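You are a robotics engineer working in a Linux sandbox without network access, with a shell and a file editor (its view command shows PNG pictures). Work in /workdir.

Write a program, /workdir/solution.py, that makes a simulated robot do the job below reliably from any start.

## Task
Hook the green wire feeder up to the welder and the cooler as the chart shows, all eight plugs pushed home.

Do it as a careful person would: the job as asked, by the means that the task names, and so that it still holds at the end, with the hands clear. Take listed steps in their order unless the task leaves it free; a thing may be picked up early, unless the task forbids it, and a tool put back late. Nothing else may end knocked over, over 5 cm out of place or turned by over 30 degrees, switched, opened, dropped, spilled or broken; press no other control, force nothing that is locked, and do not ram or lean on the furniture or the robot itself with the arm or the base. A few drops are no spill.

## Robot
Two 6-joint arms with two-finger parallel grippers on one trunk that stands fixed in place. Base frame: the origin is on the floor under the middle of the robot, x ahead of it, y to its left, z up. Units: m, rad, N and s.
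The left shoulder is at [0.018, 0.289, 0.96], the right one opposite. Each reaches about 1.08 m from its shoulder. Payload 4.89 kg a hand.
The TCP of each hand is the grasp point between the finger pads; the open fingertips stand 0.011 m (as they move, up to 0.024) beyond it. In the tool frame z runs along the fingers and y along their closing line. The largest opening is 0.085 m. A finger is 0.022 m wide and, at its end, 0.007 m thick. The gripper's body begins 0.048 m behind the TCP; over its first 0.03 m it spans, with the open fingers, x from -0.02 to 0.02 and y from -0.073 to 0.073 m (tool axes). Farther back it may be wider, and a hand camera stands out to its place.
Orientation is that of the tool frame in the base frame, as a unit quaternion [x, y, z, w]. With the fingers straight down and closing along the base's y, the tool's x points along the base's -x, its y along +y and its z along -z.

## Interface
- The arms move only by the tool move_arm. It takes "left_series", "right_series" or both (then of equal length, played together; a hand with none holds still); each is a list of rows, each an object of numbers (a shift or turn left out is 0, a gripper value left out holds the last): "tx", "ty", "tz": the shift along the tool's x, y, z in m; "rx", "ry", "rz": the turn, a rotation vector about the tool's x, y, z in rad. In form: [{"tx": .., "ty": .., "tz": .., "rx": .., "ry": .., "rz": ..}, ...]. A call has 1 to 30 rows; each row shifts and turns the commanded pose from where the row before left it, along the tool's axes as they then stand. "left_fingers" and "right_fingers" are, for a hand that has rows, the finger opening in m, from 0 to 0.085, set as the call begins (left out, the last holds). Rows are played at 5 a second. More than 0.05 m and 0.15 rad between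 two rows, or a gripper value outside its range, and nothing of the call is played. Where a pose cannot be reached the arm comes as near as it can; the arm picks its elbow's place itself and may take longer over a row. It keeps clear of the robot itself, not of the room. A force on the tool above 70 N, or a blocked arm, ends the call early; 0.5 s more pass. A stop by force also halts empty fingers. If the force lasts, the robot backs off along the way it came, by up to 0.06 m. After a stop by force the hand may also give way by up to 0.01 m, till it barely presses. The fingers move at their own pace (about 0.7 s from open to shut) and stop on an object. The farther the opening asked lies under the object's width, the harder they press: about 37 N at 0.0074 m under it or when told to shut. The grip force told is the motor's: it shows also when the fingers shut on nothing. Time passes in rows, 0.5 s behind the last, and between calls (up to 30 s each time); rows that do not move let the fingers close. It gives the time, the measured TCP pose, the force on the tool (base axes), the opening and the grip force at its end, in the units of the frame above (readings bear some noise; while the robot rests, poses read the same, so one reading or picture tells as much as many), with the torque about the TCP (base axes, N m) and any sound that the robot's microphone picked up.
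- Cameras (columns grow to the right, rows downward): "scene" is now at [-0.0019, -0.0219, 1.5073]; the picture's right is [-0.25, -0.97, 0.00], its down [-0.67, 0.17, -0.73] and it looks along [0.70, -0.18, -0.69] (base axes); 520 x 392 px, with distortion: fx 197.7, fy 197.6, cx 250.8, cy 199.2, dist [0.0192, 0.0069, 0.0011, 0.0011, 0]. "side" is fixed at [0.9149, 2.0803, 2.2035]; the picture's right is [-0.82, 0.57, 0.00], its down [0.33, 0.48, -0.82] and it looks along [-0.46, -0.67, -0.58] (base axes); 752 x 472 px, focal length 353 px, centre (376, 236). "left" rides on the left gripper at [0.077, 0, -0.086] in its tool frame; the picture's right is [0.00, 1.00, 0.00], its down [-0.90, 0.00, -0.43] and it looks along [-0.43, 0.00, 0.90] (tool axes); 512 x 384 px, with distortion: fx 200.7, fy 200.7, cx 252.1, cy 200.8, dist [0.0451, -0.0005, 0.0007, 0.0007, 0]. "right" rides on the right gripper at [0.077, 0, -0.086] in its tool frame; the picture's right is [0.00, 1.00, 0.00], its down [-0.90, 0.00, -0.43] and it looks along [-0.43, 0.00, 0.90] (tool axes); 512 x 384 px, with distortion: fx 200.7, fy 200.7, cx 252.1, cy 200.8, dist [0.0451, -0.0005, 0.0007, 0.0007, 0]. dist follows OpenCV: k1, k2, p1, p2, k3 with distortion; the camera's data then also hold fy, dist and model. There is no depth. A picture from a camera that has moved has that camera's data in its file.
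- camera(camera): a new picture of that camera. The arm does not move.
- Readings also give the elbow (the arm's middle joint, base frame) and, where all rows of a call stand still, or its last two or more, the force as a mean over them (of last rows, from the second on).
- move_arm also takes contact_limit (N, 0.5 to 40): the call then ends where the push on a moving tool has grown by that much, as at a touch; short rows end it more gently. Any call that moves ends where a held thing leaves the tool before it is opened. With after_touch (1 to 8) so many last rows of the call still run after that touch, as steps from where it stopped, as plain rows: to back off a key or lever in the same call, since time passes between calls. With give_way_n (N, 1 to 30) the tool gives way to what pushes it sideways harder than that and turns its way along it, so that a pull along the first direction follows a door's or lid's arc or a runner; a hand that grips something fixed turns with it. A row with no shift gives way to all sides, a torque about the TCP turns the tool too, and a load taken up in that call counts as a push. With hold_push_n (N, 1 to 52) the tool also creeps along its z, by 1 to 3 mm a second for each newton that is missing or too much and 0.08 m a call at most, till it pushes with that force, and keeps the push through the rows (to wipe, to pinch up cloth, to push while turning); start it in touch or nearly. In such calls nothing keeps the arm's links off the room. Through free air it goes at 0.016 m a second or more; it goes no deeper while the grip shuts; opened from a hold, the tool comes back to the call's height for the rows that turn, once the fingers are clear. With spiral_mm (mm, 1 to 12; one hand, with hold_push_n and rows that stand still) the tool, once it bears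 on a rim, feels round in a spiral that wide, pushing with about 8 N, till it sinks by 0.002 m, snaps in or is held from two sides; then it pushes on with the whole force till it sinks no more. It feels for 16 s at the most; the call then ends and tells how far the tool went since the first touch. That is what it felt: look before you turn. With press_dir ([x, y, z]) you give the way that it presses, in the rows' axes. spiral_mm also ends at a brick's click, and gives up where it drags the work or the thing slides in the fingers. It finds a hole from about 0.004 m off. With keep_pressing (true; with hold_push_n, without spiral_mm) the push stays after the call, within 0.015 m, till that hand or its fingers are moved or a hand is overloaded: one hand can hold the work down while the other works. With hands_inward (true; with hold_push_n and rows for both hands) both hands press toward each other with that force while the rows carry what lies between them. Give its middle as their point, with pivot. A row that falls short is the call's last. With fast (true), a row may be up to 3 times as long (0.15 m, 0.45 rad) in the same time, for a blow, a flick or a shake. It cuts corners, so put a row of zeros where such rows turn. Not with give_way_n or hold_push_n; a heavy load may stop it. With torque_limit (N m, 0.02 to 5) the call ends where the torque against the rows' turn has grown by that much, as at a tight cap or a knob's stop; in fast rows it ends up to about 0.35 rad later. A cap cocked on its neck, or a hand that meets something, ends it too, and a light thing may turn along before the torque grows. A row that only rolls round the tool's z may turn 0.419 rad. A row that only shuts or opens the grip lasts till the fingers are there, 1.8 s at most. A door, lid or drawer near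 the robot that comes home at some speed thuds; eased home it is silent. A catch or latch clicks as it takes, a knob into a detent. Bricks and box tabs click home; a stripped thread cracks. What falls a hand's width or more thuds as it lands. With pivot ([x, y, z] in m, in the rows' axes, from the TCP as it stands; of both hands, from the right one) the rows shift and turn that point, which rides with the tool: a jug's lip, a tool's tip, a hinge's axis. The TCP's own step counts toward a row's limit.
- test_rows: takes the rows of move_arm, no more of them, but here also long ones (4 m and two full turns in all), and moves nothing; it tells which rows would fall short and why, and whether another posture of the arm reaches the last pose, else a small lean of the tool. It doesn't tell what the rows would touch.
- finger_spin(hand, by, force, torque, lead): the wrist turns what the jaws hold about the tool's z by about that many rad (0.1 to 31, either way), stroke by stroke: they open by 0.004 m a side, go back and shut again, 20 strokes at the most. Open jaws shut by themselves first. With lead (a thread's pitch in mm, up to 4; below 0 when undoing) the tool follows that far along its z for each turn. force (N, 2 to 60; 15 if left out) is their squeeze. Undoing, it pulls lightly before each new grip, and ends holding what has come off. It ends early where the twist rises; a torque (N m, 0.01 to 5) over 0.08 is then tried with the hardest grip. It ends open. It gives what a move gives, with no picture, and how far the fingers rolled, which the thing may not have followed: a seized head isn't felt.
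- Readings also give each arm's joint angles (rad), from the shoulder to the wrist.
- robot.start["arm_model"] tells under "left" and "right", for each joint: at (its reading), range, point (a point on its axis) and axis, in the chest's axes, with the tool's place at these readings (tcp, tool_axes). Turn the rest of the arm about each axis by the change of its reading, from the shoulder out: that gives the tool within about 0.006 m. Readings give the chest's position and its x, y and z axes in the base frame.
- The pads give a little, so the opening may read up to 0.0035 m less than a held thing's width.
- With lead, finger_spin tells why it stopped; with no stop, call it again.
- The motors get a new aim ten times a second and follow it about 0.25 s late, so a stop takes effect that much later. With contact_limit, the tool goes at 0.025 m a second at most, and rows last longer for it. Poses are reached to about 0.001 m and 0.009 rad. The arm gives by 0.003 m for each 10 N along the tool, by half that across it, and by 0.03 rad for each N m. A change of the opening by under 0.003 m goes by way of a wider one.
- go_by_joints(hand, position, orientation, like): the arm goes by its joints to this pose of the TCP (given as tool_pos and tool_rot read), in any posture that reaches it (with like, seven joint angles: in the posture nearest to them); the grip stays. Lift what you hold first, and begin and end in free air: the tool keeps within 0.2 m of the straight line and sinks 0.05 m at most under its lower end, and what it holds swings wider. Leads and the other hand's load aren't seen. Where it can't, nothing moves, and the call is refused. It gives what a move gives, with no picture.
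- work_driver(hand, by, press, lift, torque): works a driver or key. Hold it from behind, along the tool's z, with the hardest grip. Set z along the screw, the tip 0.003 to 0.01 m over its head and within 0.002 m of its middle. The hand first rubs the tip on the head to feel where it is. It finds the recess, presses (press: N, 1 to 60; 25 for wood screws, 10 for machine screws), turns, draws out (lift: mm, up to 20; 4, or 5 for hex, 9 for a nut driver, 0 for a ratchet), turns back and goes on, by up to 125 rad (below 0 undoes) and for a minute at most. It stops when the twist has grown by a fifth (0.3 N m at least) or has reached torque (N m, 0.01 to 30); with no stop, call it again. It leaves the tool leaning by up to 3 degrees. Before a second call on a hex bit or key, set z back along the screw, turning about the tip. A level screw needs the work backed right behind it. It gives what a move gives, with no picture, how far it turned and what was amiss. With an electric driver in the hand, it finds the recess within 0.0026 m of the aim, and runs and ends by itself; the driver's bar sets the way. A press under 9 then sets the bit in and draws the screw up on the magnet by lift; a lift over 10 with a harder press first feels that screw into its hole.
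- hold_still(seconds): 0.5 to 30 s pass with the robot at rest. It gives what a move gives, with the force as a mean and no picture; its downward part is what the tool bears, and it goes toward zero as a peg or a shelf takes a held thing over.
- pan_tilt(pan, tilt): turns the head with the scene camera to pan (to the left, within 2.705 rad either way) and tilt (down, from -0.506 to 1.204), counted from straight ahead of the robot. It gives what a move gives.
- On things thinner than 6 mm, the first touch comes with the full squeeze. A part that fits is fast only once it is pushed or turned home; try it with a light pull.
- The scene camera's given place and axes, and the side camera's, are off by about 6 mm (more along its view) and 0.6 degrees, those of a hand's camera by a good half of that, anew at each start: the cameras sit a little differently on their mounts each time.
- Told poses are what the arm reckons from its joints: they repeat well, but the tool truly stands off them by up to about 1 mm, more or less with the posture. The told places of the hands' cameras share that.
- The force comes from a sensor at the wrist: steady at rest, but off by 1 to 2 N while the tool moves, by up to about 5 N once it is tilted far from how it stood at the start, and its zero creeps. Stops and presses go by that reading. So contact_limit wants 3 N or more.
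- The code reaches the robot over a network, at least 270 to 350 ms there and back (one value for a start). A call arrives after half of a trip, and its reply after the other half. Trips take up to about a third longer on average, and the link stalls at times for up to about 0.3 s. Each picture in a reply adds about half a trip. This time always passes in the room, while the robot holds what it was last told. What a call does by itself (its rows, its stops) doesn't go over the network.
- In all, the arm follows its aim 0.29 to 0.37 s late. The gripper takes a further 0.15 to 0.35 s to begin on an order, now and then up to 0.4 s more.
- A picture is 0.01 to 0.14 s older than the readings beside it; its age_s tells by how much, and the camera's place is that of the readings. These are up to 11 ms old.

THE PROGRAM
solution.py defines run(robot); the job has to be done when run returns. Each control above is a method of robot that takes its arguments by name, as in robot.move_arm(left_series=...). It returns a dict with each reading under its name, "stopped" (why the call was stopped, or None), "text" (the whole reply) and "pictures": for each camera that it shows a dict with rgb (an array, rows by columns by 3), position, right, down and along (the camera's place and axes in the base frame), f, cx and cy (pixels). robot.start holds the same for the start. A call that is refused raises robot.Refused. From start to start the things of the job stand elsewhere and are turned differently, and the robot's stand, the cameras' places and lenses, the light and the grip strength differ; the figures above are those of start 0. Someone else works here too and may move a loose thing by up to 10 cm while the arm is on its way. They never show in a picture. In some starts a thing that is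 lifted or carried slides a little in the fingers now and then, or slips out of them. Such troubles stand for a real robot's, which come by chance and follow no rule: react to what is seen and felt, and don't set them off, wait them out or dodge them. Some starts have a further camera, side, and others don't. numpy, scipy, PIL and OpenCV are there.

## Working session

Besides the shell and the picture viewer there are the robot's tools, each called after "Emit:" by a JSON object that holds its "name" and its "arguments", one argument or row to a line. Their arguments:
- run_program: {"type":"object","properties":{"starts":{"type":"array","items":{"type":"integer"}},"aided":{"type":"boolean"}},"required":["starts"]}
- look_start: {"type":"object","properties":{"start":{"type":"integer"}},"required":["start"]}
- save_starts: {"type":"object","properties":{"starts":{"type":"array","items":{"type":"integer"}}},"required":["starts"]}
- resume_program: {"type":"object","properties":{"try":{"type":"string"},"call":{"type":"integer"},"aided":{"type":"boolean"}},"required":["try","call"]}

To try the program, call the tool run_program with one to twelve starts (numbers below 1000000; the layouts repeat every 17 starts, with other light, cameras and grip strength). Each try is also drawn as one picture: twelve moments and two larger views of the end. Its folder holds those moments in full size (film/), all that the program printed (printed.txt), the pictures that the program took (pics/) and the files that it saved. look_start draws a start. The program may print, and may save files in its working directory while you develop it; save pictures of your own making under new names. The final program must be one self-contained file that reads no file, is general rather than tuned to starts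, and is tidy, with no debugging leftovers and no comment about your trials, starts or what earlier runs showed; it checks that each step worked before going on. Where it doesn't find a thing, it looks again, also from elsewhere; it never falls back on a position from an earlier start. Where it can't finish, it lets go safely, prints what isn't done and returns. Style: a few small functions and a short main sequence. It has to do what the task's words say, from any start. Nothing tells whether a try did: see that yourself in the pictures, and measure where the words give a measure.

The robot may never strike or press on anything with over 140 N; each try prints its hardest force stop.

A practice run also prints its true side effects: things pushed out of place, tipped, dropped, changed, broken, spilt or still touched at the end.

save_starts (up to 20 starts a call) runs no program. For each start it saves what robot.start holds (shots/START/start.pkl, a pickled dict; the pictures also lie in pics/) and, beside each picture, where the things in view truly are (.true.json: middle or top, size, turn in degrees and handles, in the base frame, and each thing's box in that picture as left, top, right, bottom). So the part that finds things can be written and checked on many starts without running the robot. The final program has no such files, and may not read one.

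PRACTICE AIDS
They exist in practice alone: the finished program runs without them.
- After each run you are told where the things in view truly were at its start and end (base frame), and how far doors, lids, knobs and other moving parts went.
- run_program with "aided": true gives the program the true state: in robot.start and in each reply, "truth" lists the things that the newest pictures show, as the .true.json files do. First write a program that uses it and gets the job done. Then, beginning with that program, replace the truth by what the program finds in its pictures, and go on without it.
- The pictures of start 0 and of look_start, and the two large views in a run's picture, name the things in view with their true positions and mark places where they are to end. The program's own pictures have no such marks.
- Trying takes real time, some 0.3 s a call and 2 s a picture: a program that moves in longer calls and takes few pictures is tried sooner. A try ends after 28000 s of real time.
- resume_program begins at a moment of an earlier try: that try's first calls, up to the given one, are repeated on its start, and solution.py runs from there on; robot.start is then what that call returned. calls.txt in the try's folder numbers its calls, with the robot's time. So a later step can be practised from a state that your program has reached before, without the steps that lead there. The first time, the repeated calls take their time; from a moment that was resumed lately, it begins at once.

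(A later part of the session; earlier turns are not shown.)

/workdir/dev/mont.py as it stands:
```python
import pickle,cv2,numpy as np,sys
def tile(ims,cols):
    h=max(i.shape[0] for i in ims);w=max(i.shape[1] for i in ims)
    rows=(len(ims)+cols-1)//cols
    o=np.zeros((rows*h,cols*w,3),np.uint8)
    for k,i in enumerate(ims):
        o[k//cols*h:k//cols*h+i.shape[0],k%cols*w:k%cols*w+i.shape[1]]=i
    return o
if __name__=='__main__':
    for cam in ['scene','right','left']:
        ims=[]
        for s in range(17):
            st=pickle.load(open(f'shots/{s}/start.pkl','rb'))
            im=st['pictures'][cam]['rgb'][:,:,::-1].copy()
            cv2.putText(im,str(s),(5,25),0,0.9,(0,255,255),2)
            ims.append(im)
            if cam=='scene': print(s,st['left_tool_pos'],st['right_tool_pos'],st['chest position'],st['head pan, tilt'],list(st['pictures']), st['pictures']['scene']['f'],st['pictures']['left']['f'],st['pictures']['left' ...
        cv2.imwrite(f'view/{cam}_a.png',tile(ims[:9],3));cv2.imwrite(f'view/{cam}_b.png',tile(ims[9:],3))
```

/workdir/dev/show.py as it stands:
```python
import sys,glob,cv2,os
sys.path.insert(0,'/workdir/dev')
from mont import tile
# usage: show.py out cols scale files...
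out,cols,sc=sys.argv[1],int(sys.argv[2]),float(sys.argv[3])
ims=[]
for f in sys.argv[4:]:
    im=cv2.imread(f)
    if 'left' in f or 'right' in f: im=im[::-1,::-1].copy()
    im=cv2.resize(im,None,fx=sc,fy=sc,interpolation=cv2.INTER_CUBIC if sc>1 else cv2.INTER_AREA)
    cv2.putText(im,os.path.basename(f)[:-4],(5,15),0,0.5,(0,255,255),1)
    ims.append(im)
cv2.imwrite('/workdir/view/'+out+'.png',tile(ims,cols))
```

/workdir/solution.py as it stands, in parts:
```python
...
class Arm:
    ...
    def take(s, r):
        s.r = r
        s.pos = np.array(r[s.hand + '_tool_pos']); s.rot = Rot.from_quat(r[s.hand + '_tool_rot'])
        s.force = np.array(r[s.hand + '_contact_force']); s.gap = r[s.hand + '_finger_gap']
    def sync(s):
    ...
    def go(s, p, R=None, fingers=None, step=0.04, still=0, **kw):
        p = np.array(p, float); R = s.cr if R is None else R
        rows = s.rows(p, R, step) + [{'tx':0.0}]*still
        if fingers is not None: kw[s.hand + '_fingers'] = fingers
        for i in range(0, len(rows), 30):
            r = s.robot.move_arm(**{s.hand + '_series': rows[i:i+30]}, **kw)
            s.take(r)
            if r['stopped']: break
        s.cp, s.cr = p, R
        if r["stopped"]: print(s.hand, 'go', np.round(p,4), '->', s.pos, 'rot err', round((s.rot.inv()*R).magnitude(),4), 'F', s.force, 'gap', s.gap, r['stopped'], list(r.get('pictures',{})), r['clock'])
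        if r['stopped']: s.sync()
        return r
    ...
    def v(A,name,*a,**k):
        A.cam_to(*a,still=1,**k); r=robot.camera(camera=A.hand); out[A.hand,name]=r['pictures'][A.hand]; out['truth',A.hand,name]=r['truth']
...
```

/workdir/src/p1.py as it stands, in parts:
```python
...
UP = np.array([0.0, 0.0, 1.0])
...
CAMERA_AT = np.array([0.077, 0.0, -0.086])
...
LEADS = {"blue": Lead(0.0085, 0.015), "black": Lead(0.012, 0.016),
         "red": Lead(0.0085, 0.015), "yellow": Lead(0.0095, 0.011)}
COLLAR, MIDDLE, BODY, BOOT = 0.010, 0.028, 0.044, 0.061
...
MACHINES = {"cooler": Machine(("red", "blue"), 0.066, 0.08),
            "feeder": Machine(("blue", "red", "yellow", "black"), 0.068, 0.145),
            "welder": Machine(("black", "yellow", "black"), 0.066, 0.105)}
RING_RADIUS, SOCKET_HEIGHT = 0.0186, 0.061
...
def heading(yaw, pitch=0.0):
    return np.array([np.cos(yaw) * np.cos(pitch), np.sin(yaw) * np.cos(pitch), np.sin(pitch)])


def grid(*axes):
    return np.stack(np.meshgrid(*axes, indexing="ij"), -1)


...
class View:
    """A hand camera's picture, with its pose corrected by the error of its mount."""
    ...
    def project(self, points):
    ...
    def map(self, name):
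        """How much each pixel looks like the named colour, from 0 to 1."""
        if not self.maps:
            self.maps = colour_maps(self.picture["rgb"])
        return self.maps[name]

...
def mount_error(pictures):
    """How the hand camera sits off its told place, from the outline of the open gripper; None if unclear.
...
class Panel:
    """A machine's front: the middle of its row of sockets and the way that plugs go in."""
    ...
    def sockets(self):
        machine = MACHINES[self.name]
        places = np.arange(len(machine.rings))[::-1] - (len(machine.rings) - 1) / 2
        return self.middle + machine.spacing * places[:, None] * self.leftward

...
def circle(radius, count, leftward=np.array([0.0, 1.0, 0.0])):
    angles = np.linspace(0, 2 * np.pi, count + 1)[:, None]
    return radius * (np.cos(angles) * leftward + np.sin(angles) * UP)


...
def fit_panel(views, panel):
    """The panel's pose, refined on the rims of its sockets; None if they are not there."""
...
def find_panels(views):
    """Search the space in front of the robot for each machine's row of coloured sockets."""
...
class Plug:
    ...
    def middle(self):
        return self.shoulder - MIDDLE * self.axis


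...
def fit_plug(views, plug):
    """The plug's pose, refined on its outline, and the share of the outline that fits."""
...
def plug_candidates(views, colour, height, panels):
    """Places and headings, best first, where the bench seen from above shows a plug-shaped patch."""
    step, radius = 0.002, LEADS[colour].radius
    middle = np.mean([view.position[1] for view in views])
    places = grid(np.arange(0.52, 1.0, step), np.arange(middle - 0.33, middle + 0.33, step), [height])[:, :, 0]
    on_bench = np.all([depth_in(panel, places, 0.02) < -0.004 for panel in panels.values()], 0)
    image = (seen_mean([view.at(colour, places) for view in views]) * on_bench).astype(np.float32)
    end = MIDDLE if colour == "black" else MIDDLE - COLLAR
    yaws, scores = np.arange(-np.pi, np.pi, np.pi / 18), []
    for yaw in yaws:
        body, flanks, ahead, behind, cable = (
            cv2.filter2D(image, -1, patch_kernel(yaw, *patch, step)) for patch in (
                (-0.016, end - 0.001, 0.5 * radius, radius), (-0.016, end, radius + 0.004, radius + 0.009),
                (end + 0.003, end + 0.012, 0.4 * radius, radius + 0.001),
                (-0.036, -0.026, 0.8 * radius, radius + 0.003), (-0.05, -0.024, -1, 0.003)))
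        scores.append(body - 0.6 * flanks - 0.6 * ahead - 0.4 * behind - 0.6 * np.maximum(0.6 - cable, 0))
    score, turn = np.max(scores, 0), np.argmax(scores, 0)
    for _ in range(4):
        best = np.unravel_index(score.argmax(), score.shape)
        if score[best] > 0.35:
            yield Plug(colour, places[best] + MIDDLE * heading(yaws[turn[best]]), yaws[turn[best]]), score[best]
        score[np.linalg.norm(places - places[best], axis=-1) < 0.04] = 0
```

```bash
cd /workdir; cat > src/p2.py <<'E'


def lying_plugs(views, colour, bench, panels):
    """The loose plugs of a lead that the views show, from left to right."""
    plugs = []
    for lift in (0.0, 0.015, 0.03):
        for guess, score in plug_candidates(views, colour, bench + LEADS[colour].radius + lift, panels):
            if all(np.linalg.norm(guess.middle - plug.middle) > 0.035 for plug in plugs):
                plug, share = fit_plug(views, guess)
                log(f"   cand {colour} lift {lift} score {score:.2f} share {share:.2f}", plug) #D
                if share > 0.45:
                    plugs.append(plug)
        if plugs:
            break
    return sorted(plugs, key=lambda plug: -plug.middle[1])


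# ---------------------------------------------------------------- the arms

def tool_rotation(yaw, tilt):
    """Fingers down and leaning forward by tilt, closing across the heading yaw."""
    return Rotation.from_euler("ZY", [yaw, np.pi - tilt])


class Arm:
    def __init__(self, robot, hand):
        self.robot, self.hand, self.reply = robot, hand, robot.start
        self.mount = np.zeros(6)

    def reading(self, name):
        return np.array(self.reply[f"{self.hand}_{name}"])

    @property
    def position(self):
        return self.reading("tool_pos")

    @property
    def rotation(self):
        return Rotation.from_quat(self.reading("tool_rot"))

    def play(self, rows, fingers=None, **options):
        if fingers is not None:
            options[f"{self.hand}_fingers"] = float(fingers)
        self.reply = self.robot.move_arm(**{f"{self.hand}_series": rows}, **options)
        dev_call(self, options) #D

    def rows_to(self, position, rotation, step):
        shift, turn = position - self.position, (self.rotation.inv() * rotation).as_rotvec()
        count = int(np.clip(max(np.linalg.norm(shift) / step, np.linalg.norm(turn) / (3 * step)) + 1, 1, 29))
        frames = self.rotation * Rotation.from_rotvec(np.arange(count)[:, None] * turn / count)
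        return [dict(zip(("tx", "ty", "tz", "rx", "ry", "rz"), map(float, [*part, *turn / count])))
                for part in frames.inv().apply(shift / count)]

    def move(self, position, rotation=None, step=0.04, **options):
        """Go straight to a pose; tells whether the tool got there."""
        rotation = self.rotation if rotation is None else rotation
        self.play(self.rows_to(position, rotation, step) + STILL, **options)
        return np.linalg.norm(self.position - position) < 0.004 and (self.rotation.inv() * rotation).magnitude() < 0.05

    def set_fingers(self, opening):
        self.play(6 * STILL, fingers=opening)

    def view(self):
        return View(self.robot.camera(camera=self.hand)["pictures"][self.hand], self.mount)

    def view_from(self, place, tilt):
        rotation = tool_rotation(0.0, tilt)
        self.move(place - rotation.apply(CAMERA_AT), rotation, fingers=OPEN)
        return self.view()

    def park(self):
        if self.position[2] < 1.0:
            self.move(self.position + [-0.08, 0.0, 0.1])
        self.move(np.array(PARKING[self.hand]), tool_rotation(0.0, 0.0))
E
cat > src/p3.py <<'E'


# ---------------------------------------------------------------- the job

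OPEN, STILL = 0.085, [{"tx": 0.0}]
PARKING = {"left": (0.45, 0.35, 1.15), "right": (0.45, -0.38, 1.15)}
TILT = 0.42
FINGER_LENGTH, FINGER_HALF_WIDTH = 0.024, 0.011
JOBS = [("blue", "cooler"), ("blue", "feeder"), ("black", "feeder"), ("black", "welder"),
        ("yellow", "feeder"), ("yellow", "welder"), ("red", "feeder"), ("red", "cooler")]


@dataclass
class Grip:
    """How a plug sits in the fingers: their tilt against it, and its shoulder in the tool frame."""
    tilt: float
    shoulder: np.ndarray

    def pose(self, shoulder, yaw, pitch=0.0):
        """The tool's pose that puts the plug there."""
        rotation = tool_rotation(yaw, self.tilt + pitch)
        return shoulder - rotation.apply(self.shoulder), rotation


def plan_grip(plug, bench, tilt):
    lowest = FINGER_LENGTH * np.cos(tilt) + FINGER_HALF_WIDTH * np.sin(tilt) + 0.0015
    depth = max((bench + lowest - plug.middle[2]) / np.cos(tilt), 0.012)
    return Grip(tilt, depth * UP + MIDDLE * np.array([-np.cos(tilt), 0.0, np.sin(tilt)]))


class Bench:
    """What is known of the work place, and the two arms."""

    def __init__(self, robot):
        self.arms = {hand: Arm(robot, hand) for hand in PARKING}
        self.panels, self.home = {}, set()
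        self.busy = None

    @property
    def height(self):
        return np.median([panel.middle[2] for panel in self.panels.values()]) - SOCKET_HEIGHT

    def take_arm(self, hand):
        if self.busy and self.busy.hand != hand:
            self.busy.park()
        self.busy = self.arms[hand]
        return self.busy


def survey(bench):
    views = []
    for hand, side in (("left", 0.08), ("right", -0.33)):
        arm = bench.take_arm(hand)
        pictures = [arm.robot.start["pictures"][hand], arm.view_from(np.array([0.60, side, 0.96]), -0.35).picture,
                    arm.view_from(np.array([0.58, side, 1.02]), 0.52).picture]
        error = mount_error(pictures)
        log(hand, "mount", None if error is None else error * 1e3) #D
        if error is not None:
            arm.mount = error
        views.append(View(pictures[-1], arm.mount))
    bench.panels = find_panels(views)
    log(bench.panels) #D


def settled(plug, bench):
    """The plug as it is when it rests on the bench, if it nearly does."""
    height = bench + LEADS[plug.colour].radius
    if plug.middle[2] > height + 0.005:
        return plug
    return Plug(plug.colour, np.r_[plug.shoulder[:2], height], plug.yaw)


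def plug_in(bench, colour, machine):
    panel, lead = bench.panels[machine], LEADS[colour]
    socket = panel.socket(colour)
    arm = bench.take_arm("left" if machine == "cooler" else "right")
    front = min(p.sockets[:, 0].min() for p in bench.panels.values())
    views = [arm.view_from(np.array([front - back, socket[1] + side, socket[2] + 0.2]), 0.26)
             for back, side in ((0.23, 0.07), (0.19, -0.07))]
    refit = fit_panel(views, panel)
    log("  panel", refit) #D
    panel = refit or panel
    socket = panel.socket(colour)
    plugs = lying_plugs(views, colour, bench.height, bench.panels)
    if not plugs:
        return "not found"
    plug = settled(min(plugs, key=lambda p: abs(p.middle[1] - socket[1])), bench.height)
    opening = 2 * lead.radius + 0.02
    position, rotation = plan_grip(plug, bench.height, TILT).pose(plug.shoulder, plug.yaw, plug.pitch)
    if not arm.move(position + 0.08 * UP, rotation, fingers=opening):
        return "not reached"
    views.append(arm.view())
    plug, share = fit_plug(views, plug)
    log(f"  refit {share:.2f}", plug) #D
    plug = settled(plug, bench.height)
    grip = plan_grip(plug, bench.height, TILT)
    position, rotation = grip.pose(plug.shoulder, plug.yaw, plug.pitch)
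    if not arm.move(position, rotation, step=0.005, contact_limit=6):
        arm.move(position + 0.1 * UP)
        return "blocked"
    arm.set_fingers(0.0)
    if abs(arm.reading("finger_gap") - 2 * lead.radius) > 0.003:
        arm.set_fingers(opening)
        arm.move(position + 0.1 * UP)
        return "bad grip"
    over = socket[2] + 0.03
    arm.move(*grip.pose(np.r_[plug.shoulder[:2] - [0.01, 0], over], plug.yaw), step=0.015)
    before = socket - (lead.pin + 0.012) * panel.inward
    arm.move(*grip.pose(np.r_[before[:2], over], panel.yaw), step=0.015)
    arm.move(*grip.pose(before, panel.yaw), step=0.01)
    arm.view() #D
    position, rotation = grip.pose(socket, panel.yaw)
    arm.move(position, rotation, step=0.002, contact_limit=5)
    log("  touch", (arm.position - position) * 1e3) #D
    arm.play(3 * STILL, hold_push_n=25, spiral_mm=6, press_dir=arm.rotation.inv().apply(panel.inward).tolist())
    log("  pressed", (arm.position - position) * 1e3, "snap" in arm.reply["text"]) #D
    seat = arm.position
    for k in (1, 2, 3): #D
        arm.move(seat - 0.001 * k * panel.inward); arm.play(3 * STILL) #D
        log("  pull", (arm.position - seat) * 1e3, arm.reading("mean force")) #D
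    arm.move(seat)
    arm.set_fingers(opening)
    arm.move(seat + 0.07 * UP - 0.03 * panel.inward)
    return "ok"


def run(robot):
    dev_start(robot) #D
    bench = Bench(robot)
    survey(bench)
    for colour, machine in JOBS:
        log("JOB", colour, machine) #D
        print(colour, machine, plug_in(bench, colour, machine))
    bench.busy.view_from(np.array([0.62, 0.0, 1.0]), 0.3) #D
    bench.busy.park()
    dev_end() #D
E
cat > src/dev.py <<'E'


_LOG = []
def _fmt(x):
    if isinstance(x, Plug):
        c = x.shoulder - (BOOT - LEADS[x.colour].pin) / 2 * x.axis
        return f"{x.colour}[{c[0]:.4f} {c[1]:.4f} {c[2]:.4f} yaw {np.degrees(x.yaw):.0f} pitch {np.degrees(x.pitch):.0f}]"
    if isinstance(x, Panel):
        return f"{x.name}[{x.middle[0]:.4f} {x.middle[1]:.4f} {x.middle[2]:.4f} yaw {np.degrees(x.yaw):.1f}]"
    if isinstance(x, dict):
        return " ".join(_fmt(v) for v in x.values())
    if isinstance(x, np.ndarray):
        return np.array2string(x, precision=1 if abs(x).max() > 1.5 else 3, suppress_small=True, max_line_width=200)
    return str(x)
def log(*a):
    with open("log.txt", "a") as f:
        f.write(" ".join(_fmt(x) for x in a) + "\n")
_N = [0]
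def dev_start(robot):
    import pickle
    for name in ("move_arm", "camera", "test_rows", "hold_still", "pan_tilt", "go_by_joints"):
        def wrap(f, name=name):
            def g(*a, **k):
                r = f(*a, **k); _N[0] += 1
                if name == "camera":
                    t = r.get("truth")
                    log(f"      #{_N[0]} pic {k['camera']}")
                    if t:
                        with open("truth.txt", "a") as o:
                            o.write(f"#{_N[0]} " + "; ".join(f"{x['name'].split()[0]} {x['centre']} {x['yaw']+90:.0f} {90-x['tilt']}" for x in t if "plug" in x["name"]) + "\n")
                return r
            return g
        setattr(robot, name, wrap(getattr(robot, name)))
def dev_call(arm, options):
    r = arm.reply
    extra = [t.strip()[:70] for t in r["text"].replace("\n", "|").split("|") if "heard" in t or "short" in t or "first touch" in t]
    if r["stopped"] or extra:
        log(f"      #{_N[0]} t={r['clock']} {arm.hand}", arm.position.round(4).tolist(), "F", arm.reading("contact_force"), "gap", arm.reading("finger_gap"), (r["stopped"] or "")[:90], extra)
def dev_end():
    pass
E
cat > build.py <<'E'
import sys,re
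dev=len(sys.argv)<2 or sys.argv[1]!='final'
s=''.join(open(f'src/{n}.py').read() for n in ('p1','p2','p3'))
if dev: s+=open('src/dev.py').read()
else: s=''.join(l for l in s.splitlines(True) if not l.rstrip().endswith('#D'))
open('solution.py','w').write(s)
compile(s,'solution.py','exec');print(len(s.splitlines()),'lines')
E
sed -i 's/if score\[best\] > 0.35:/if score[best] > 0.45:/' src/p1.py; python build.py
```

```text
604 lines
```

Emit:
{"name": "run_program", "arguments": {
  "starts": [0],
  "aided": true
}}

```text
start 0: the program crashed; ended at 154 s after 68 calls; force stops 0; side effects: none; picture: runs/007_start0/film.png
truly, at the start (base frame, m): black power lead middle [0.675, -0.314, 0.747]; black plug middle [0.758, -0.246, 0.752], turned -85.0 degrees; black plug middle [0.768, -0.366, 0.752], turned -85.0 degrees; yellow control lead middle [0.678, -0.352, 0.744]; yellow plug middle [0.758, -0.189, 0.749], turned -72.0 degrees; yellow plug middle [0.838, -0.436, 0.749], turned -72.0 degrees; blue hose middle [0.688, 0.086, 0.745]; blue plug middle [0.774, 0.149, 0.748], turned -88.0 degrees; blue plug middle [0.778, 0.029, 0.748], turned -88.0 degrees; red hose middle [0.655, 0.047, 0.745]; red plug middle [0.752, 0.196, 0.748], turned -78.0 degrees; red plug middle [0.804, -0.048, 0.748], turned -78.0 degrees
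truly, at the end (base frame, m): black power lead middle [0.756, -0.253, 0.771]; black plug middle [0.871, -0.206, 0.801], turned -91.0 degrees; black plug middle [0.79, -0.366, 0.752], turned -132.0 degrees; yellow control lead middle [0.678, -0.352, 0.744]; yellow plug middle [0.758, -0.189, 0.749], turned -72.0 degrees; yellow plug middle [0.838, -0.436, 0.749], turned -72.0 degrees; blue hose middle [0.795, 0.057, 0.787]; blue plug middle [0.894, 0.118, 0.801], turned -90.0 degrees; blue plug middle [0.866, -0.025, 0.755], turned -109.0 degrees; red hose middle [0.655, 0.047, 0.745]; red plug middle [0.752, 0.196, 0.748], turned -78.0 degrees; red plug middle [0.804, -0.048, 0.748], turned -78.0 degrees; green wire feeder middle [1.056, -0.105, 0.841], turned -90.0 degrees; red inverter welder middle [1.054, -0.403, 0.851], turned -97.0 degrees; grey water cooler middle [1.06, 0.151, 0.835], turned -90.0 degrees
blue cooler ok
blue feeder blocked
black feeder ok
Traceback (most recent call last):
  File "solution.py", line 561, in run
    print(colour, machine, plug_in(bench, colour, machine))
                           ~~~~~~~^^^^^^^^^^^^^^^^^^^^^^^^
  File "solution.py", line 502, in plug_in
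    panel, lead = bench.panels[machine], LEADS[colour]
                  ~~~~~~~~~~~~^^^^^^^^^
KeyError: 'welder'
```

```bash
cd /workdir; cat runs/007_start0/log.txt; cut -c1-400 runs/007_start0/truth.txt | tail -8; ls runs/007_start0/pics/*.png | xargs -n1 basename | tr '\n' ' '
```

```text
      #2 pic left
      #4 pic left
left mount [-1.6 -0.6 -1.2 -0.9  2.8 -1.4]
      #8 pic right
      #10 pic right
right mount [ 2.9 -0.4  0.3 -1.1 -7.7  2.2]
cooler[0.9174 0.1500 0.8015 yaw 0.8] feeder[0.8934 -0.1043 0.8013 yaw -0.9]
JOB blue cooler
      #14 pic left
      #16 pic left
  panel None
   cand blue lift 0.0 score 0.90 share 1.00 blue[0.7758 0.0291 0.7486 yaw 1 pitch -1]
   cand blue lift 0.0 score 0.88 share 1.00 blue[0.7717 0.1493 0.7484 yaw 2 pitch -3]
      #18 pic left
  refit 1.00 blue[0.7715 0.1490 0.7492 yaw 2 pitch -2]
      #24 pic left
      #25 t=55.1 left [0.8724, 0.1166, 0.8212] F [ 2.   0.1 -1.9] gap 0.017 stopped in row 12 (left hand): the force on the tool changed by as much as was asked; the  []
  touch [-8.9  0.1  0.3]
      #26 t=72.8 left [0.8798, 0.1164, 0.8241] F [-5.5 -3.5 -1.8] gap 0.016  ['the left tool went since the first touch: [0.005, -0.0003, 0.0027]']
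  pressed [-1.5 -0.1  3.2] False
  pull [0.  0.2 0. ] [-2.  -3.9 -2.2]
  pull [ 0.   0.2 -0.1] [ 1.9 -3.3 -2.8]
  pull [-0.7  0.4 -0.4] [10.7 -4.3 -5.2]
JOB blue feeder
      #39 pic right
      #41 pic right
  panel feeder[0.8957 -0.1044 0.8030 yaw 0.0]
   cand blue lift 0.0 score 0.54 share 1.00 blue[0.8666 -0.0240 0.7570 yaw -14 pitch -20]
      #43 pic right
  refit 0.96 blue[0.8666 -0.0240 0.7565 yaw -13 pitch -22]
      #44 t=107.1 right [0.8619, -0.0217, 0.8147] F [ 0.  -0.7  0.7] gap 0.038 stopped in row 10 (right hand): the force on the tool changed by as much as was asked; the []
JOB black feeder
      #47 pic right
      #49 pic right
  panel feeder[0.8964 -0.1022 0.8022 yaw -0.0]
   cand black lift 0.0 score 0.73 share 0.97 black[0.7586 -0.2463 0.7526 yaw 4 pitch -2]
   cand black lift 0.0 score 0.62 share 1.00 black[0.7693 -0.3664 0.7522 yaw 2 pitch -5]
   cand black lift 0.0 score 0.61 share 0.11 black[0.9911 -0.5054 0.7521 yaw -47 pitch 0]
      #51 pic right
  refit 1.00 black[0.7586 -0.2465 0.7523 yaw 4 pitch -2]
      #57 pic right
      #58 t=134.8 right [0.8467, -0.205, 0.8174] F [-0.2 -1.5 -2.5] gap 0.025 stopped in row 9 (right hand): the force on the tool changed by as much as was asked; the  []
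  touch [-14.6  -0.8  -0.7]
      #59 t=139.8 right [0.8616, -0.2062, 0.8194] F [-3.5 -1.9 -1.5] gap 0.025 stopped in row 3 (right hand): it sank and bears again, or is held from two sides; the com ['the right tool went since the first touch: [0.0145, -0.0014, 0.0017]', 'heard: snap']
  pressed [ 0.3 -2.   1.3] True
  pull [0. 0. 0.] [-1.2 -1.1 -2.3]
  pull [-0.1 -0.1 -0.2] [ 7.   0.6 -2.5]
  pull [-0.8 -0.1 -0.3] [14.8 -0.  -3.4]
JOB black welder
#24 black [0.758, -0.246, 0.752] 5 0; black [0.768, -0.366, 0.752] 5 0; yellow [0.758, -0.189, 0.749] 18 0; yellow [0.838, -0.436, 0.749] 18 0; blue [0.87, 0.117, 0.801] 0 0; blue [0.857, -0.006, 0.748] -7 0; red [0.752, 0.196, 0.748] 12 0; red [0.804, -0.048, 0.748] 12 0
#39 black [0.758, -0.246, 0.752] 5 0; black [0.768, -0.366, 0.752] 5 0; yellow [0.758, -0.189, 0.749] 18 0; yellow [0.838, -0.436, 0.749] 18 0; blue [0.894, 0.118, 0.801] 0 -1; blue [0.866, -0.025, 0.756] -19 20; red [0.752, 0.196, 0.748] 12 0; red [0.804, -0.048, 0.748] 12 0
#41 black [0.758, -0.246, 0.752] 5 0; black [0.768, -0.366, 0.752] 5 0; yellow [0.758, -0.189, 0.749] 18 0; yellow [0.838, -0.436, 0.749] 18 0; blue [0.894, 0.118, 0.801] 0 -1; blue [0.866, -0.025, 0.756] -19 20; red [0.752, 0.196, 0.748] 12 0; red [0.804, -0.048, 0.748] 12 0
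#43 black [0.758, -0.246, 0.752] 5 0; black [0.768, -0.366, 0.752] 5 0; yellow [0.758, -0.189, 0.749] 18 0; yellow [0.838, -0.436, 0.749] 18 0; blue [0.894, 0.118, 0.801] 0 -1; blue [0.866, -0.025, 0.756] -19 20; red [0.752, 0.196, 0.748] 12 0; red [0.804, -0.048, 0.748] 12 0
#47 black [0.758, -0.246, 0.752] 5 0; black [0.768, -0.366, 0.752] 5 0; yellow [0.758, -0.189, 0.749] 18 0; yellow [0.838, -0.436, 0.749] 18 0; blue [0.894, 0.118, 0.801] 0 -1; blue [0.866, -0.025, 0.756] -19 20; red [0.752, 0.196, 0.748] 12 0; red [0.804, -0.048, 0.748] 12 0
#49 black [0.758, -0.246, 0.752] 5 0; black [0.768, -0.366, 0.752] 5 0; yellow [0.758, -0.189, 0.749] 18 0; yellow [0.838, -0.436, 0.749] 18 0; blue [0.894, 0.118, 0.801] 0 -1; blue [0.866, -0.025, 0.756] -19 20; red [0.752, 0.196, 0.748] 12 0; red [0.804, -0.048, 0.748] 12 0
#51 black [0.758, -0.246, 0.752] 5 0; black [0.768, -0.366, 0.752] 5 0; yellow [0.758, -0.189, 0.749] 18 0; yellow [0.838, -0.436, 0.749] 18 0; blue [0.894, 0.118, 0.801] 0 -1; blue [0.866, -0.025, 0.756] -19 20; red [0.752, 0.196, 0.748] 12 0; red [0.804, -0.048, 0.748] 12 0
#57 black [0.845, -0.204, 0.802] 0 0; black [0.779, -0.363, 0.753] -36 3; yellow [0.758, -0.189, 0.749] 18 0; yellow [0.838, -0.436, 0.749] 18 0; blue [0.894, 0.118, 0.801] 0 -1; blue [0.866, -0.025, 0.756] -19 20; red [0.752, 0.196, 0.748] 12 0; red [0.804, -0.048, 0.748] 12 0
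000_left.png 000_right.png 000_scene.png 000_side.png 002_left.png 005_left.png 010_right.png 013_right.png 019_left.png 021_left.png 024_left.png 032_left.png 052_right.png 055_right.png 057_right.png 062_right.png 065_right.png 067_right.png 075_right.png 
```

```bash
cd /workdir; cd runs/007_start0; python ../../dev/show.py a 3 1 pics/013_right.png pics/019_left.png pics/032_left.png pics/052_right.png pics/055_right.png pics/057_right.png; sed -n 20,36p calls.txt
```

```text
20 44.7 s move_arm
21 47.0 s move_arm
22 49.7 s move_arm
23 51.4 s move_arm
24 51.8 s camera
25 55.1 s move_arm
26 72.8 s move_arm
27 74.1 s move_arm
28 75.6 s move_arm
29 77.0 s move_arm
30 78.5 s move_arm
31 79.9 s move_arm
32 81.4 s move_arm
33 82.8 s move_arm
34 85.7 s move_arm
35 87.2 s move_arm
36 89.1 s move_arm
```

View /workdir/view/a.png

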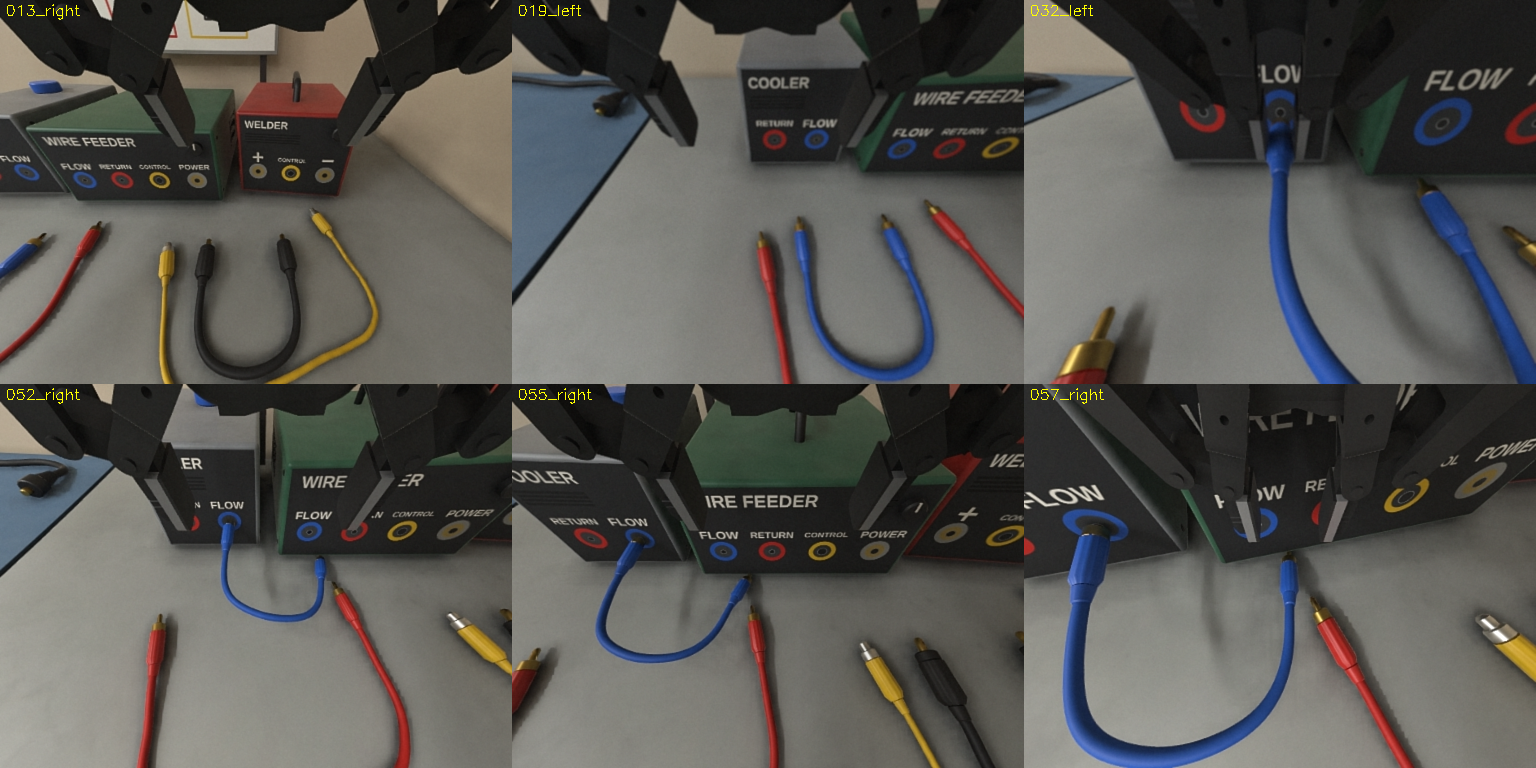

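```bash
cd /workdir; cat > dev/exp1.py <<'E'


def run(robot):
    arm = Arm(robot, "left"); d = np.array([1.0, 0, 0])
    def show(tag):
        t = arm.reply["text"].replace("\n", " | ")
        print(tag, arm.reply["clock"], arm.position, arm.reading("contact_force"), arm.reply.get("left_mean force"), arm.reading("finger_gap"), t[t.find("gripper_force") + 18:][:230].split("left_joint")[0], "SNAP" if "snap" in t else "")
    def truth():
        print([(t["centre"], t["tilt"]) for t in robot.camera(camera="left")["truth"] if t["name"] == "blue plug"])
    truth()
    for f in (8, 14, 20, 28):
        arm.play(5 * STILL, hold_push_n=f, press_dir=arm.rotation.inv().apply(d).tolist()); show(f"press {f}")
    truth()
    for k in range(9):
        arm.play([dict(zip(("tx", "ty", "tz"), arm.rotation.inv().apply(-0.001 * d).tolist()))] + 3 * STILL); show("pull")
    truth()
def dev_call(*a): pass
E
cat src/p1.py src/p2.py src/p3.py dev/exp1.py > solution.py
```

```text
(no output)
```

Emit:
{"name": "resume_program", "arguments": {
  "try": "007_start0",
  "call": 25,
  "aided": true
}}

```text
start 0: the program ran to its end; ended at 80 s after 16 calls; force stops 0; side effects: hk blue lead a is still touched; picture: runs/008_start0/film.png
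truly, at the start (base frame, m): black power lead middle [0.675, -0.314, 0.747]; black plug middle [0.758, -0.246, 0.752], turned -85.0 degrees; black plug middle [0.768, -0.366, 0.752], turned -85.0 degrees; yellow control lead middle [0.678, -0.352, 0.744]; yellow plug middle [0.758, -0.189, 0.749], turned -72.0 degrees; yellow plug middle [0.838, -0.436, 0.749], turned -72.0 degrees; blue hose middle [0.688, 0.086, 0.745]; blue plug middle [0.774, 0.149, 0.748], turned -88.0 degrees; blue plug middle [0.778, 0.029, 0.748], turned -88.0 degrees; red hose middle [0.655, 0.047, 0.745]; red plug middle [0.752, 0.196, 0.748], turned -78.0 degrees; red plug middle [0.804, -0.048, 0.748], turned -78.0 degrees
truly, at the end (base frame, m): black power lead middle [0.675, -0.314, 0.747]; black plug middle [0.758, -0.246, 0.752], turned -85.0 degrees; black plug middle [0.768, -0.366, 0.752], turned -85.0 degrees; yellow control lead middle [0.678, -0.352, 0.744]; yellow plug middle [0.758, -0.189, 0.749], turned -72.0 degrees; yellow plug middle [0.838, -0.436, 0.749], turned -72.0 degrees; blue hose middle [0.794, 0.063, 0.77]; blue plug middle [0.897, 0.117, 0.801], turned -89.0 degrees; blue plug middle [0.859, -0.027, 0.748], turned -111.0 degrees; red hose middle [0.655, 0.047, 0.745]; red plug middle [0.752, 0.196, 0.748], turned -78.0 degrees; red plug middle [0.804, -0.048, 0.748], turned -78.0 degrees; grey water cooler middle [1.06, 0.151, 0.835], turned -90.0 degrees; green wire feeder middle [1.057, -0.105, 0.841], turned -90.0 degrees
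[([0.888, 0.117, 0.801], 91), ([0.857, -0.007, 0.748], 89)]
press 8 57.5 [0.8748 0.1168 0.8214] [-6.4  3.8  0.6] [-4.67, 3.07, -0.26] 0.0168 7 |  
press 14 59.4 [0.8765 0.1168 0.8213] [-12.    4.1   1.2] [-10.17, 3.73, 0.98] 0.0168 1 |  
press 20 61.3 [0.8801 0.1166 0.8211] [-12.6   4.6   0.6] [-13.99, 4.9, 0.77] 0.0168 3 |  SNAP
press 28 63.3 [0.882  0.1165 0.821 ] [-27.7   6.5   2.2] [-23.23, 5.77, 1.76] 0.0168 2 |  
[([0.897, 0.117, 0.801], 91), ([0.858, -0.016, 0.748], 89)]
pull 65.5 [0.882  0.1166 0.821 ] [-24.6   5.9   2. ] [-23.14, 5.44, 1.88] 0.0168 9 |  
pull 67.2 [0.882  0.1165 0.8209] [-21.4   6.2   1.4] [-21.27, 5.78, 1.39] 0.0168 8 |  
pull 69.0 [0.882  0.1165 0.8208] [-17.8   5.4   0.6] [-17.89, 5.41, 0.79] 0.0168 8 |  
pull 70.8 [0.8819 0.1165 0.8206] [-14.4   4.5   0.9] [-14.28, 4.52, 0.85] 0.0168 8 |  
pull 72.5 [0.8819 0.1166 0.8205] [-10.6   4.    0.7] [-10.74, 3.66, 0.57] 0.0168 6 |  
pull 74.2 [0.8817 0.1165 0.8204] [-7.1  4.1  0.4] [-7.13, 4.27, 0.46] 0.0168 7 |  
pull 75.9 [0.8816 0.1165 0.8203] [-4.2  3.8  0. ] [-4.03, 3.59, 0.02] 0.0168 7 |  
pull 77.6 [0.8816 0.1166 0.8203] [ 0.   2.6 -2. ] [-0.22, 2.72, -1.88] 0.0168 0 |  
pull 79.4 [0.8815 0.1167 0.8203] [ 2.6  2.  -2.9] [2.33, 1.87, -2.73] 0.0168 2 |  
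[([0.897, 0.117, 0.801], 92), ([0.859, -0.027, 0.748], 90)]
```

```bash
cd /workdir; cat runs/007_start0/pics/013_right.json; cat > dev/ld.py <<'E'
import json,cv2,numpy as np,glob,re,sys
sys.path.insert(0,'/workdir/src');sys.path.insert(0,'/workdir/dev')
def load(f):
    f=f[:-4] if f.endswith('.png') else f
    d=json.load(open(f+'.json'));d['rgb']=cv2.imread(f+'.png')[:,:,::-1].copy();return d
def mounts(run):
    o={}
    for l in open(run+'/log.txt'):
        m=re.match(r'(left|right) mount \[(.*)\]',l)
        if m:o[m[1]]=np.array(m[2].split(),float)/1e3
    return o
def pics(run): return [f for f in sorted(glob.glob(run+'/pics/*.png')) if not f.split('/')[-1].startswith('000')]
E
cat > dev/t7.py <<'E'
from ld import *
import p1
from p1 import *
from t4 import overlay
from mont import tile
run='runs/007_start0';M=mounts(run)
V=[View(load(run+'/pics/005_left'),M['left']),View(load(run+'/pics/013_right'),M['right'])]
fo=p1.fit_outline
def f(*a):
    r=fo(*a);print(np.round(a[3],3),r[0].round(4),r[1]);return r
p1.fit_outline=f
P=find_panels(V)
E
python dev/t7.py
```

```text
{"position": [0.5799, -0.3301, 1.0207], "right": [0.0022, 1.0, -0.0013], "down": [0.5733, -0.0001, 0.8193], "along": [0.8193, -0.0025, -0.5733], "f": 200.7, "cx": 252.1, "cy": 200.8, "fy": 200.7, "dist": [0.0451, -0.0005, 0.0007, 0.0007, 0], "model": "radial", "age_s": 0.025}[ 0.9  0.2  0.8 -0.1] [0.9 0.1 0.8 0. ] 0.6
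[ 0.9 -0.1  0.8  0. ] [ 0.9 -0.1  0.8 -0. ] 0.68125
[ 0.8 -0.3  0.9  0.1] [ 0.8 -0.3  0.9  0.1] 0.175
```

```bash
cd /workdir; cat > dev/t8.py <<'E'
from ld import *
import pickle,p1
from p1 import *
import matplotlib; matplotlib.use('Agg')
E
python -c "import matplotlib" 2>&1; cat > dev/t8.py <<'E'
from ld import *
import pickle,p1
from p1 import *
from mont import tile
class SV(View):
    def at(s,name,pts):
        px=s.project(pts);return map_coordinates(s.map(name),[px[...,1],px[...,0]],order=1,cval=0)
ims=[];out={}
for s in range(17):
    st=pickle.load(open(f'shots/{s}/start.pkl','rb'));v=SV(st['pictures']['scene'])
    T=json.load(open(glob.glob(f'shots/{s}/pics/*scene.true.json')[0]))['things']
    step=0.004
    places=grid(np.arange(0.84,0.98,step),np.arange(-0.8,0.45,step),[0.801])[:,:,0]
    def sc(c):
        f=lambda n,r:v.at(n,places[...,None,:]+circle(r,8)[:-1]).mean(-1)
        return (f('bright',.012)-f('bright',.026) if c=='black' else f(c,.014)-f(c,.028))+0.3*f('black',.028)
    S={c:sc(c) for c in LEADS};P={}
    for name,m in MACHINES.items():
        fo=[]
        for yaw in np.arange(-.4,.41,.04):
            sh=np.rint(Panel(name,np.zeros(3),yaw).sockets[:,:2]/step).astype(int)
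            r=[np.roll(S[c],-x,(0,1)) for c,x in zip(m.rings,sh)];q=np.min(r,0)+np.mean(r,0)
            if name=='cooler':q=q*(places[...,1]>-0.05)
            fo.append((q.max(),yaw,places.reshape(-1,3)[q.argmax()]))
        b=max(fo,key=lambda f:f[0]);P[name]=Panel(name,b[2],b[1])
    out[s]=P
    im=np.full((215,510,3),230,np.uint8);px=lambda p:(int((0.33-p[1])*520),int((0.98-p[0])*520))
    col=dict(red=(0,0,220),blue=(220,80,0),yellow=(0,190,220),black=(0,0,0))
    for p in P.values():
        w=MACHINES[p.name].half_width;cv2.line(im,px(p.middle+w*p.leftward),px(p.middle-w*p.leftward),(90,90,90),2)
        for c,k in zip(MACHINES[p.name].rings,p.sockets):cv2.circle(im,px(k),5,col[c],-1)
    for c,a,b in(('blue','cooler','feeder'),('black','feeder','welder')):
        A,B=P[a].socket(c),P[b].socket(c);A1,B1=A-.061*P[a].inward,B-.061*P[b].inward
        t=np.linspace(0,1,12)[:,None];C=(1-t)**3*A1+3*t*(1-t)**2*(A1-.11*P[a].inward)+3*t*t*(1-t)*(B1-.11*P[b].inward)+t**3*B1
        cv2.polylines(im,[np.array([px(x) for x in [A,*C,B]])],False,(0,180,0),1)
    for t in T:
        c=t['name'].split()[0]
        if 'plug' in t['name']:
            a=heading(np.radians(t['yaw']+90));k=np.array(t['centre']);cv2.line(im,px(k-.027*a),px(k+.03*a),col[c],int(t['size'][0]*480))
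        else: cv2.polylines(im,[np.array([px(x) for x in t['corners']])],False,col[c],2)
    cv2.putText(im,str(s),(3,20),0,.7,(0,0,0),2);im[-1]=0;im[:,-1]=0;ims.append(im)
pickle.dump({s:{n:(p.middle,p.yaw) for n,p in P.items()} for s,P in out.items()},open('dev/layouts.pkl','wb'))
cv2.imwrite('view/a.png',tile(ims,3))
E
python dev/t8.py
```

```text
Traceback (most recent call last):
  File "<string>", line 1, in <module>
    import matplotlib
ModuleNotFoundError: No module named 'matplotlib'
```

View /workdir/view/a.png

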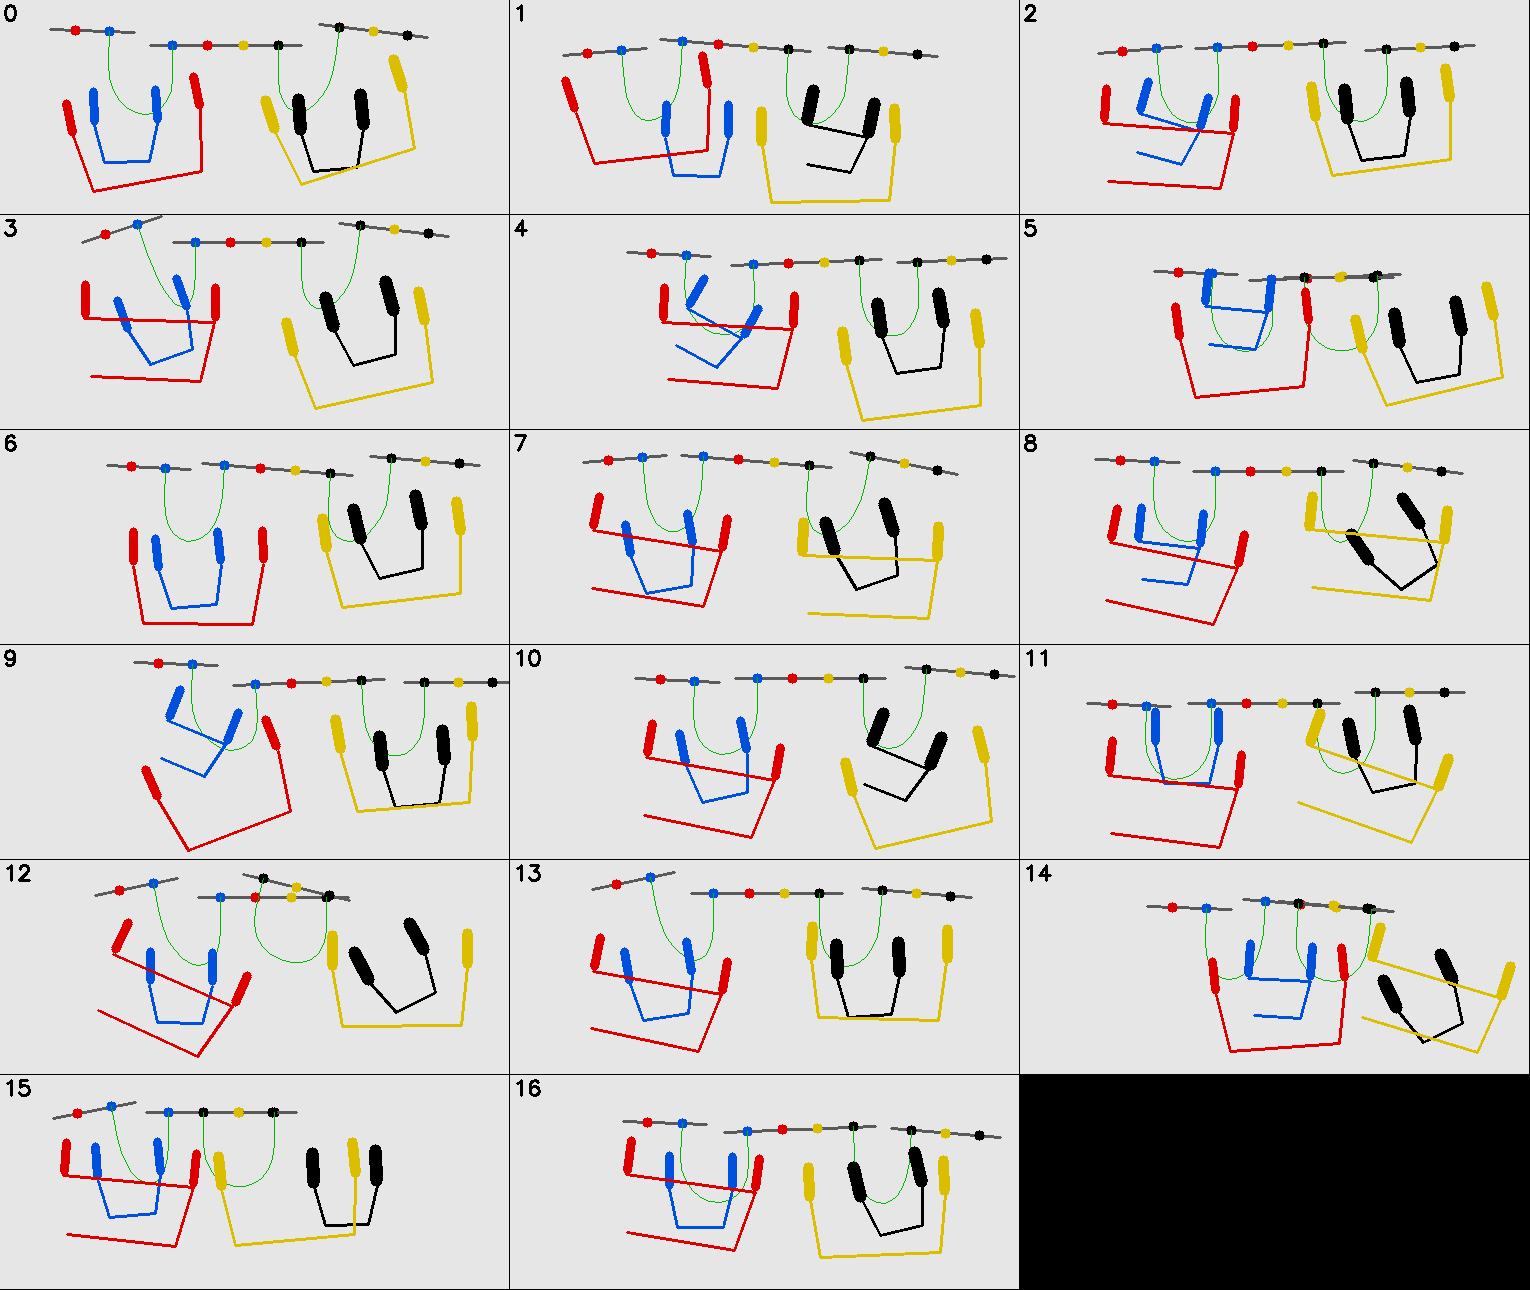

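```bash
cd /workdir; cat > dev/t9.py <<'E'
from ld import *
import pickle,p1
from p1 import *
from mont import tile
L=pickle.load(open('dev/layouts.pkl','rb'));ims=[]
for s in range(17):
    st=pickle.load(open(f'shots/{s}/start.pkl','rb'));v=View(st['pictures']['scene'])
    P=grid(np.arange(1.0,0.5,-0.0025),np.arange(-0.2,-1.15,-0.0025),[0.74])[:,:,0]
    px=v.project(P).astype(np.float32)
    im=cv2.remap(v.picture['rgb'][:,:,::-1].copy(),px[...,0],px[...,1],cv2.INTER_LINEAR)
    fy=L[s]['feeder'][0][1]
    for k in (0.5,0.6,0.7):
        x=int((-0.2-(fy-k))/0.0025);cv2.line(im,(x,120),(x,200),(0,0,255),1)
    cv2.putText(im,f'{s} fy={fy:.2f}',(3,20),0,.6,(0,255,255),2);ims.append(im)
cv2.imwrite('view/a.png',tile(ims,4))
E
python dev/t9.py; python - <<'E'
import pickle,numpy as np
st=pickle.load(open('/workdir/shots/0/start.pkl','rb'));print(st['arm_model']['right'])
E
```

```text
{'at': [0.00838, -0.03403, 0.0, 1.53641, 1.5029, 1.57045, 0.00785], 'range': [[-2.96706, 2.96706], [-1.65806, 1.95477], [0.0, 0.0], [0.03491, 2.86234], [-1.15192, 4.76475], [-2.96706, 2.96706], [-3.05433, 3.05433]], 'point': [[0.06, -0.42, 0.0], [0.0589, -0.282, 0.0], [0.0589, -0.282, 0.0], [0.0455, -0.4131, 0.4248], [0.4366, -0.4099, 0.4515], [0.4355, -0.2829, 0.4515], [0.5356, -0.282, 0.3515]], 'axis': [[0.0, 0.0, 1.0], [-0.0083, 1.0, 0.0], [0.0, 0.0, 0.0], [-0.0083, 1.0, 0.0], [0.0083, -1.0, 0.0], [-1.0, -0.0083, -0.0004], [0.0004, 0.0003, -1.0]], 'slides': [False, False, False, False, False, False, False], 'tcp': [0.5356, -0.282, 0.2095], 'tool_axes': [[-1.0, -0.0005, -0.0004], [-0.0005, 1.0, 0.0003], [0.0004, 0.0003, -1.0]]}
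```

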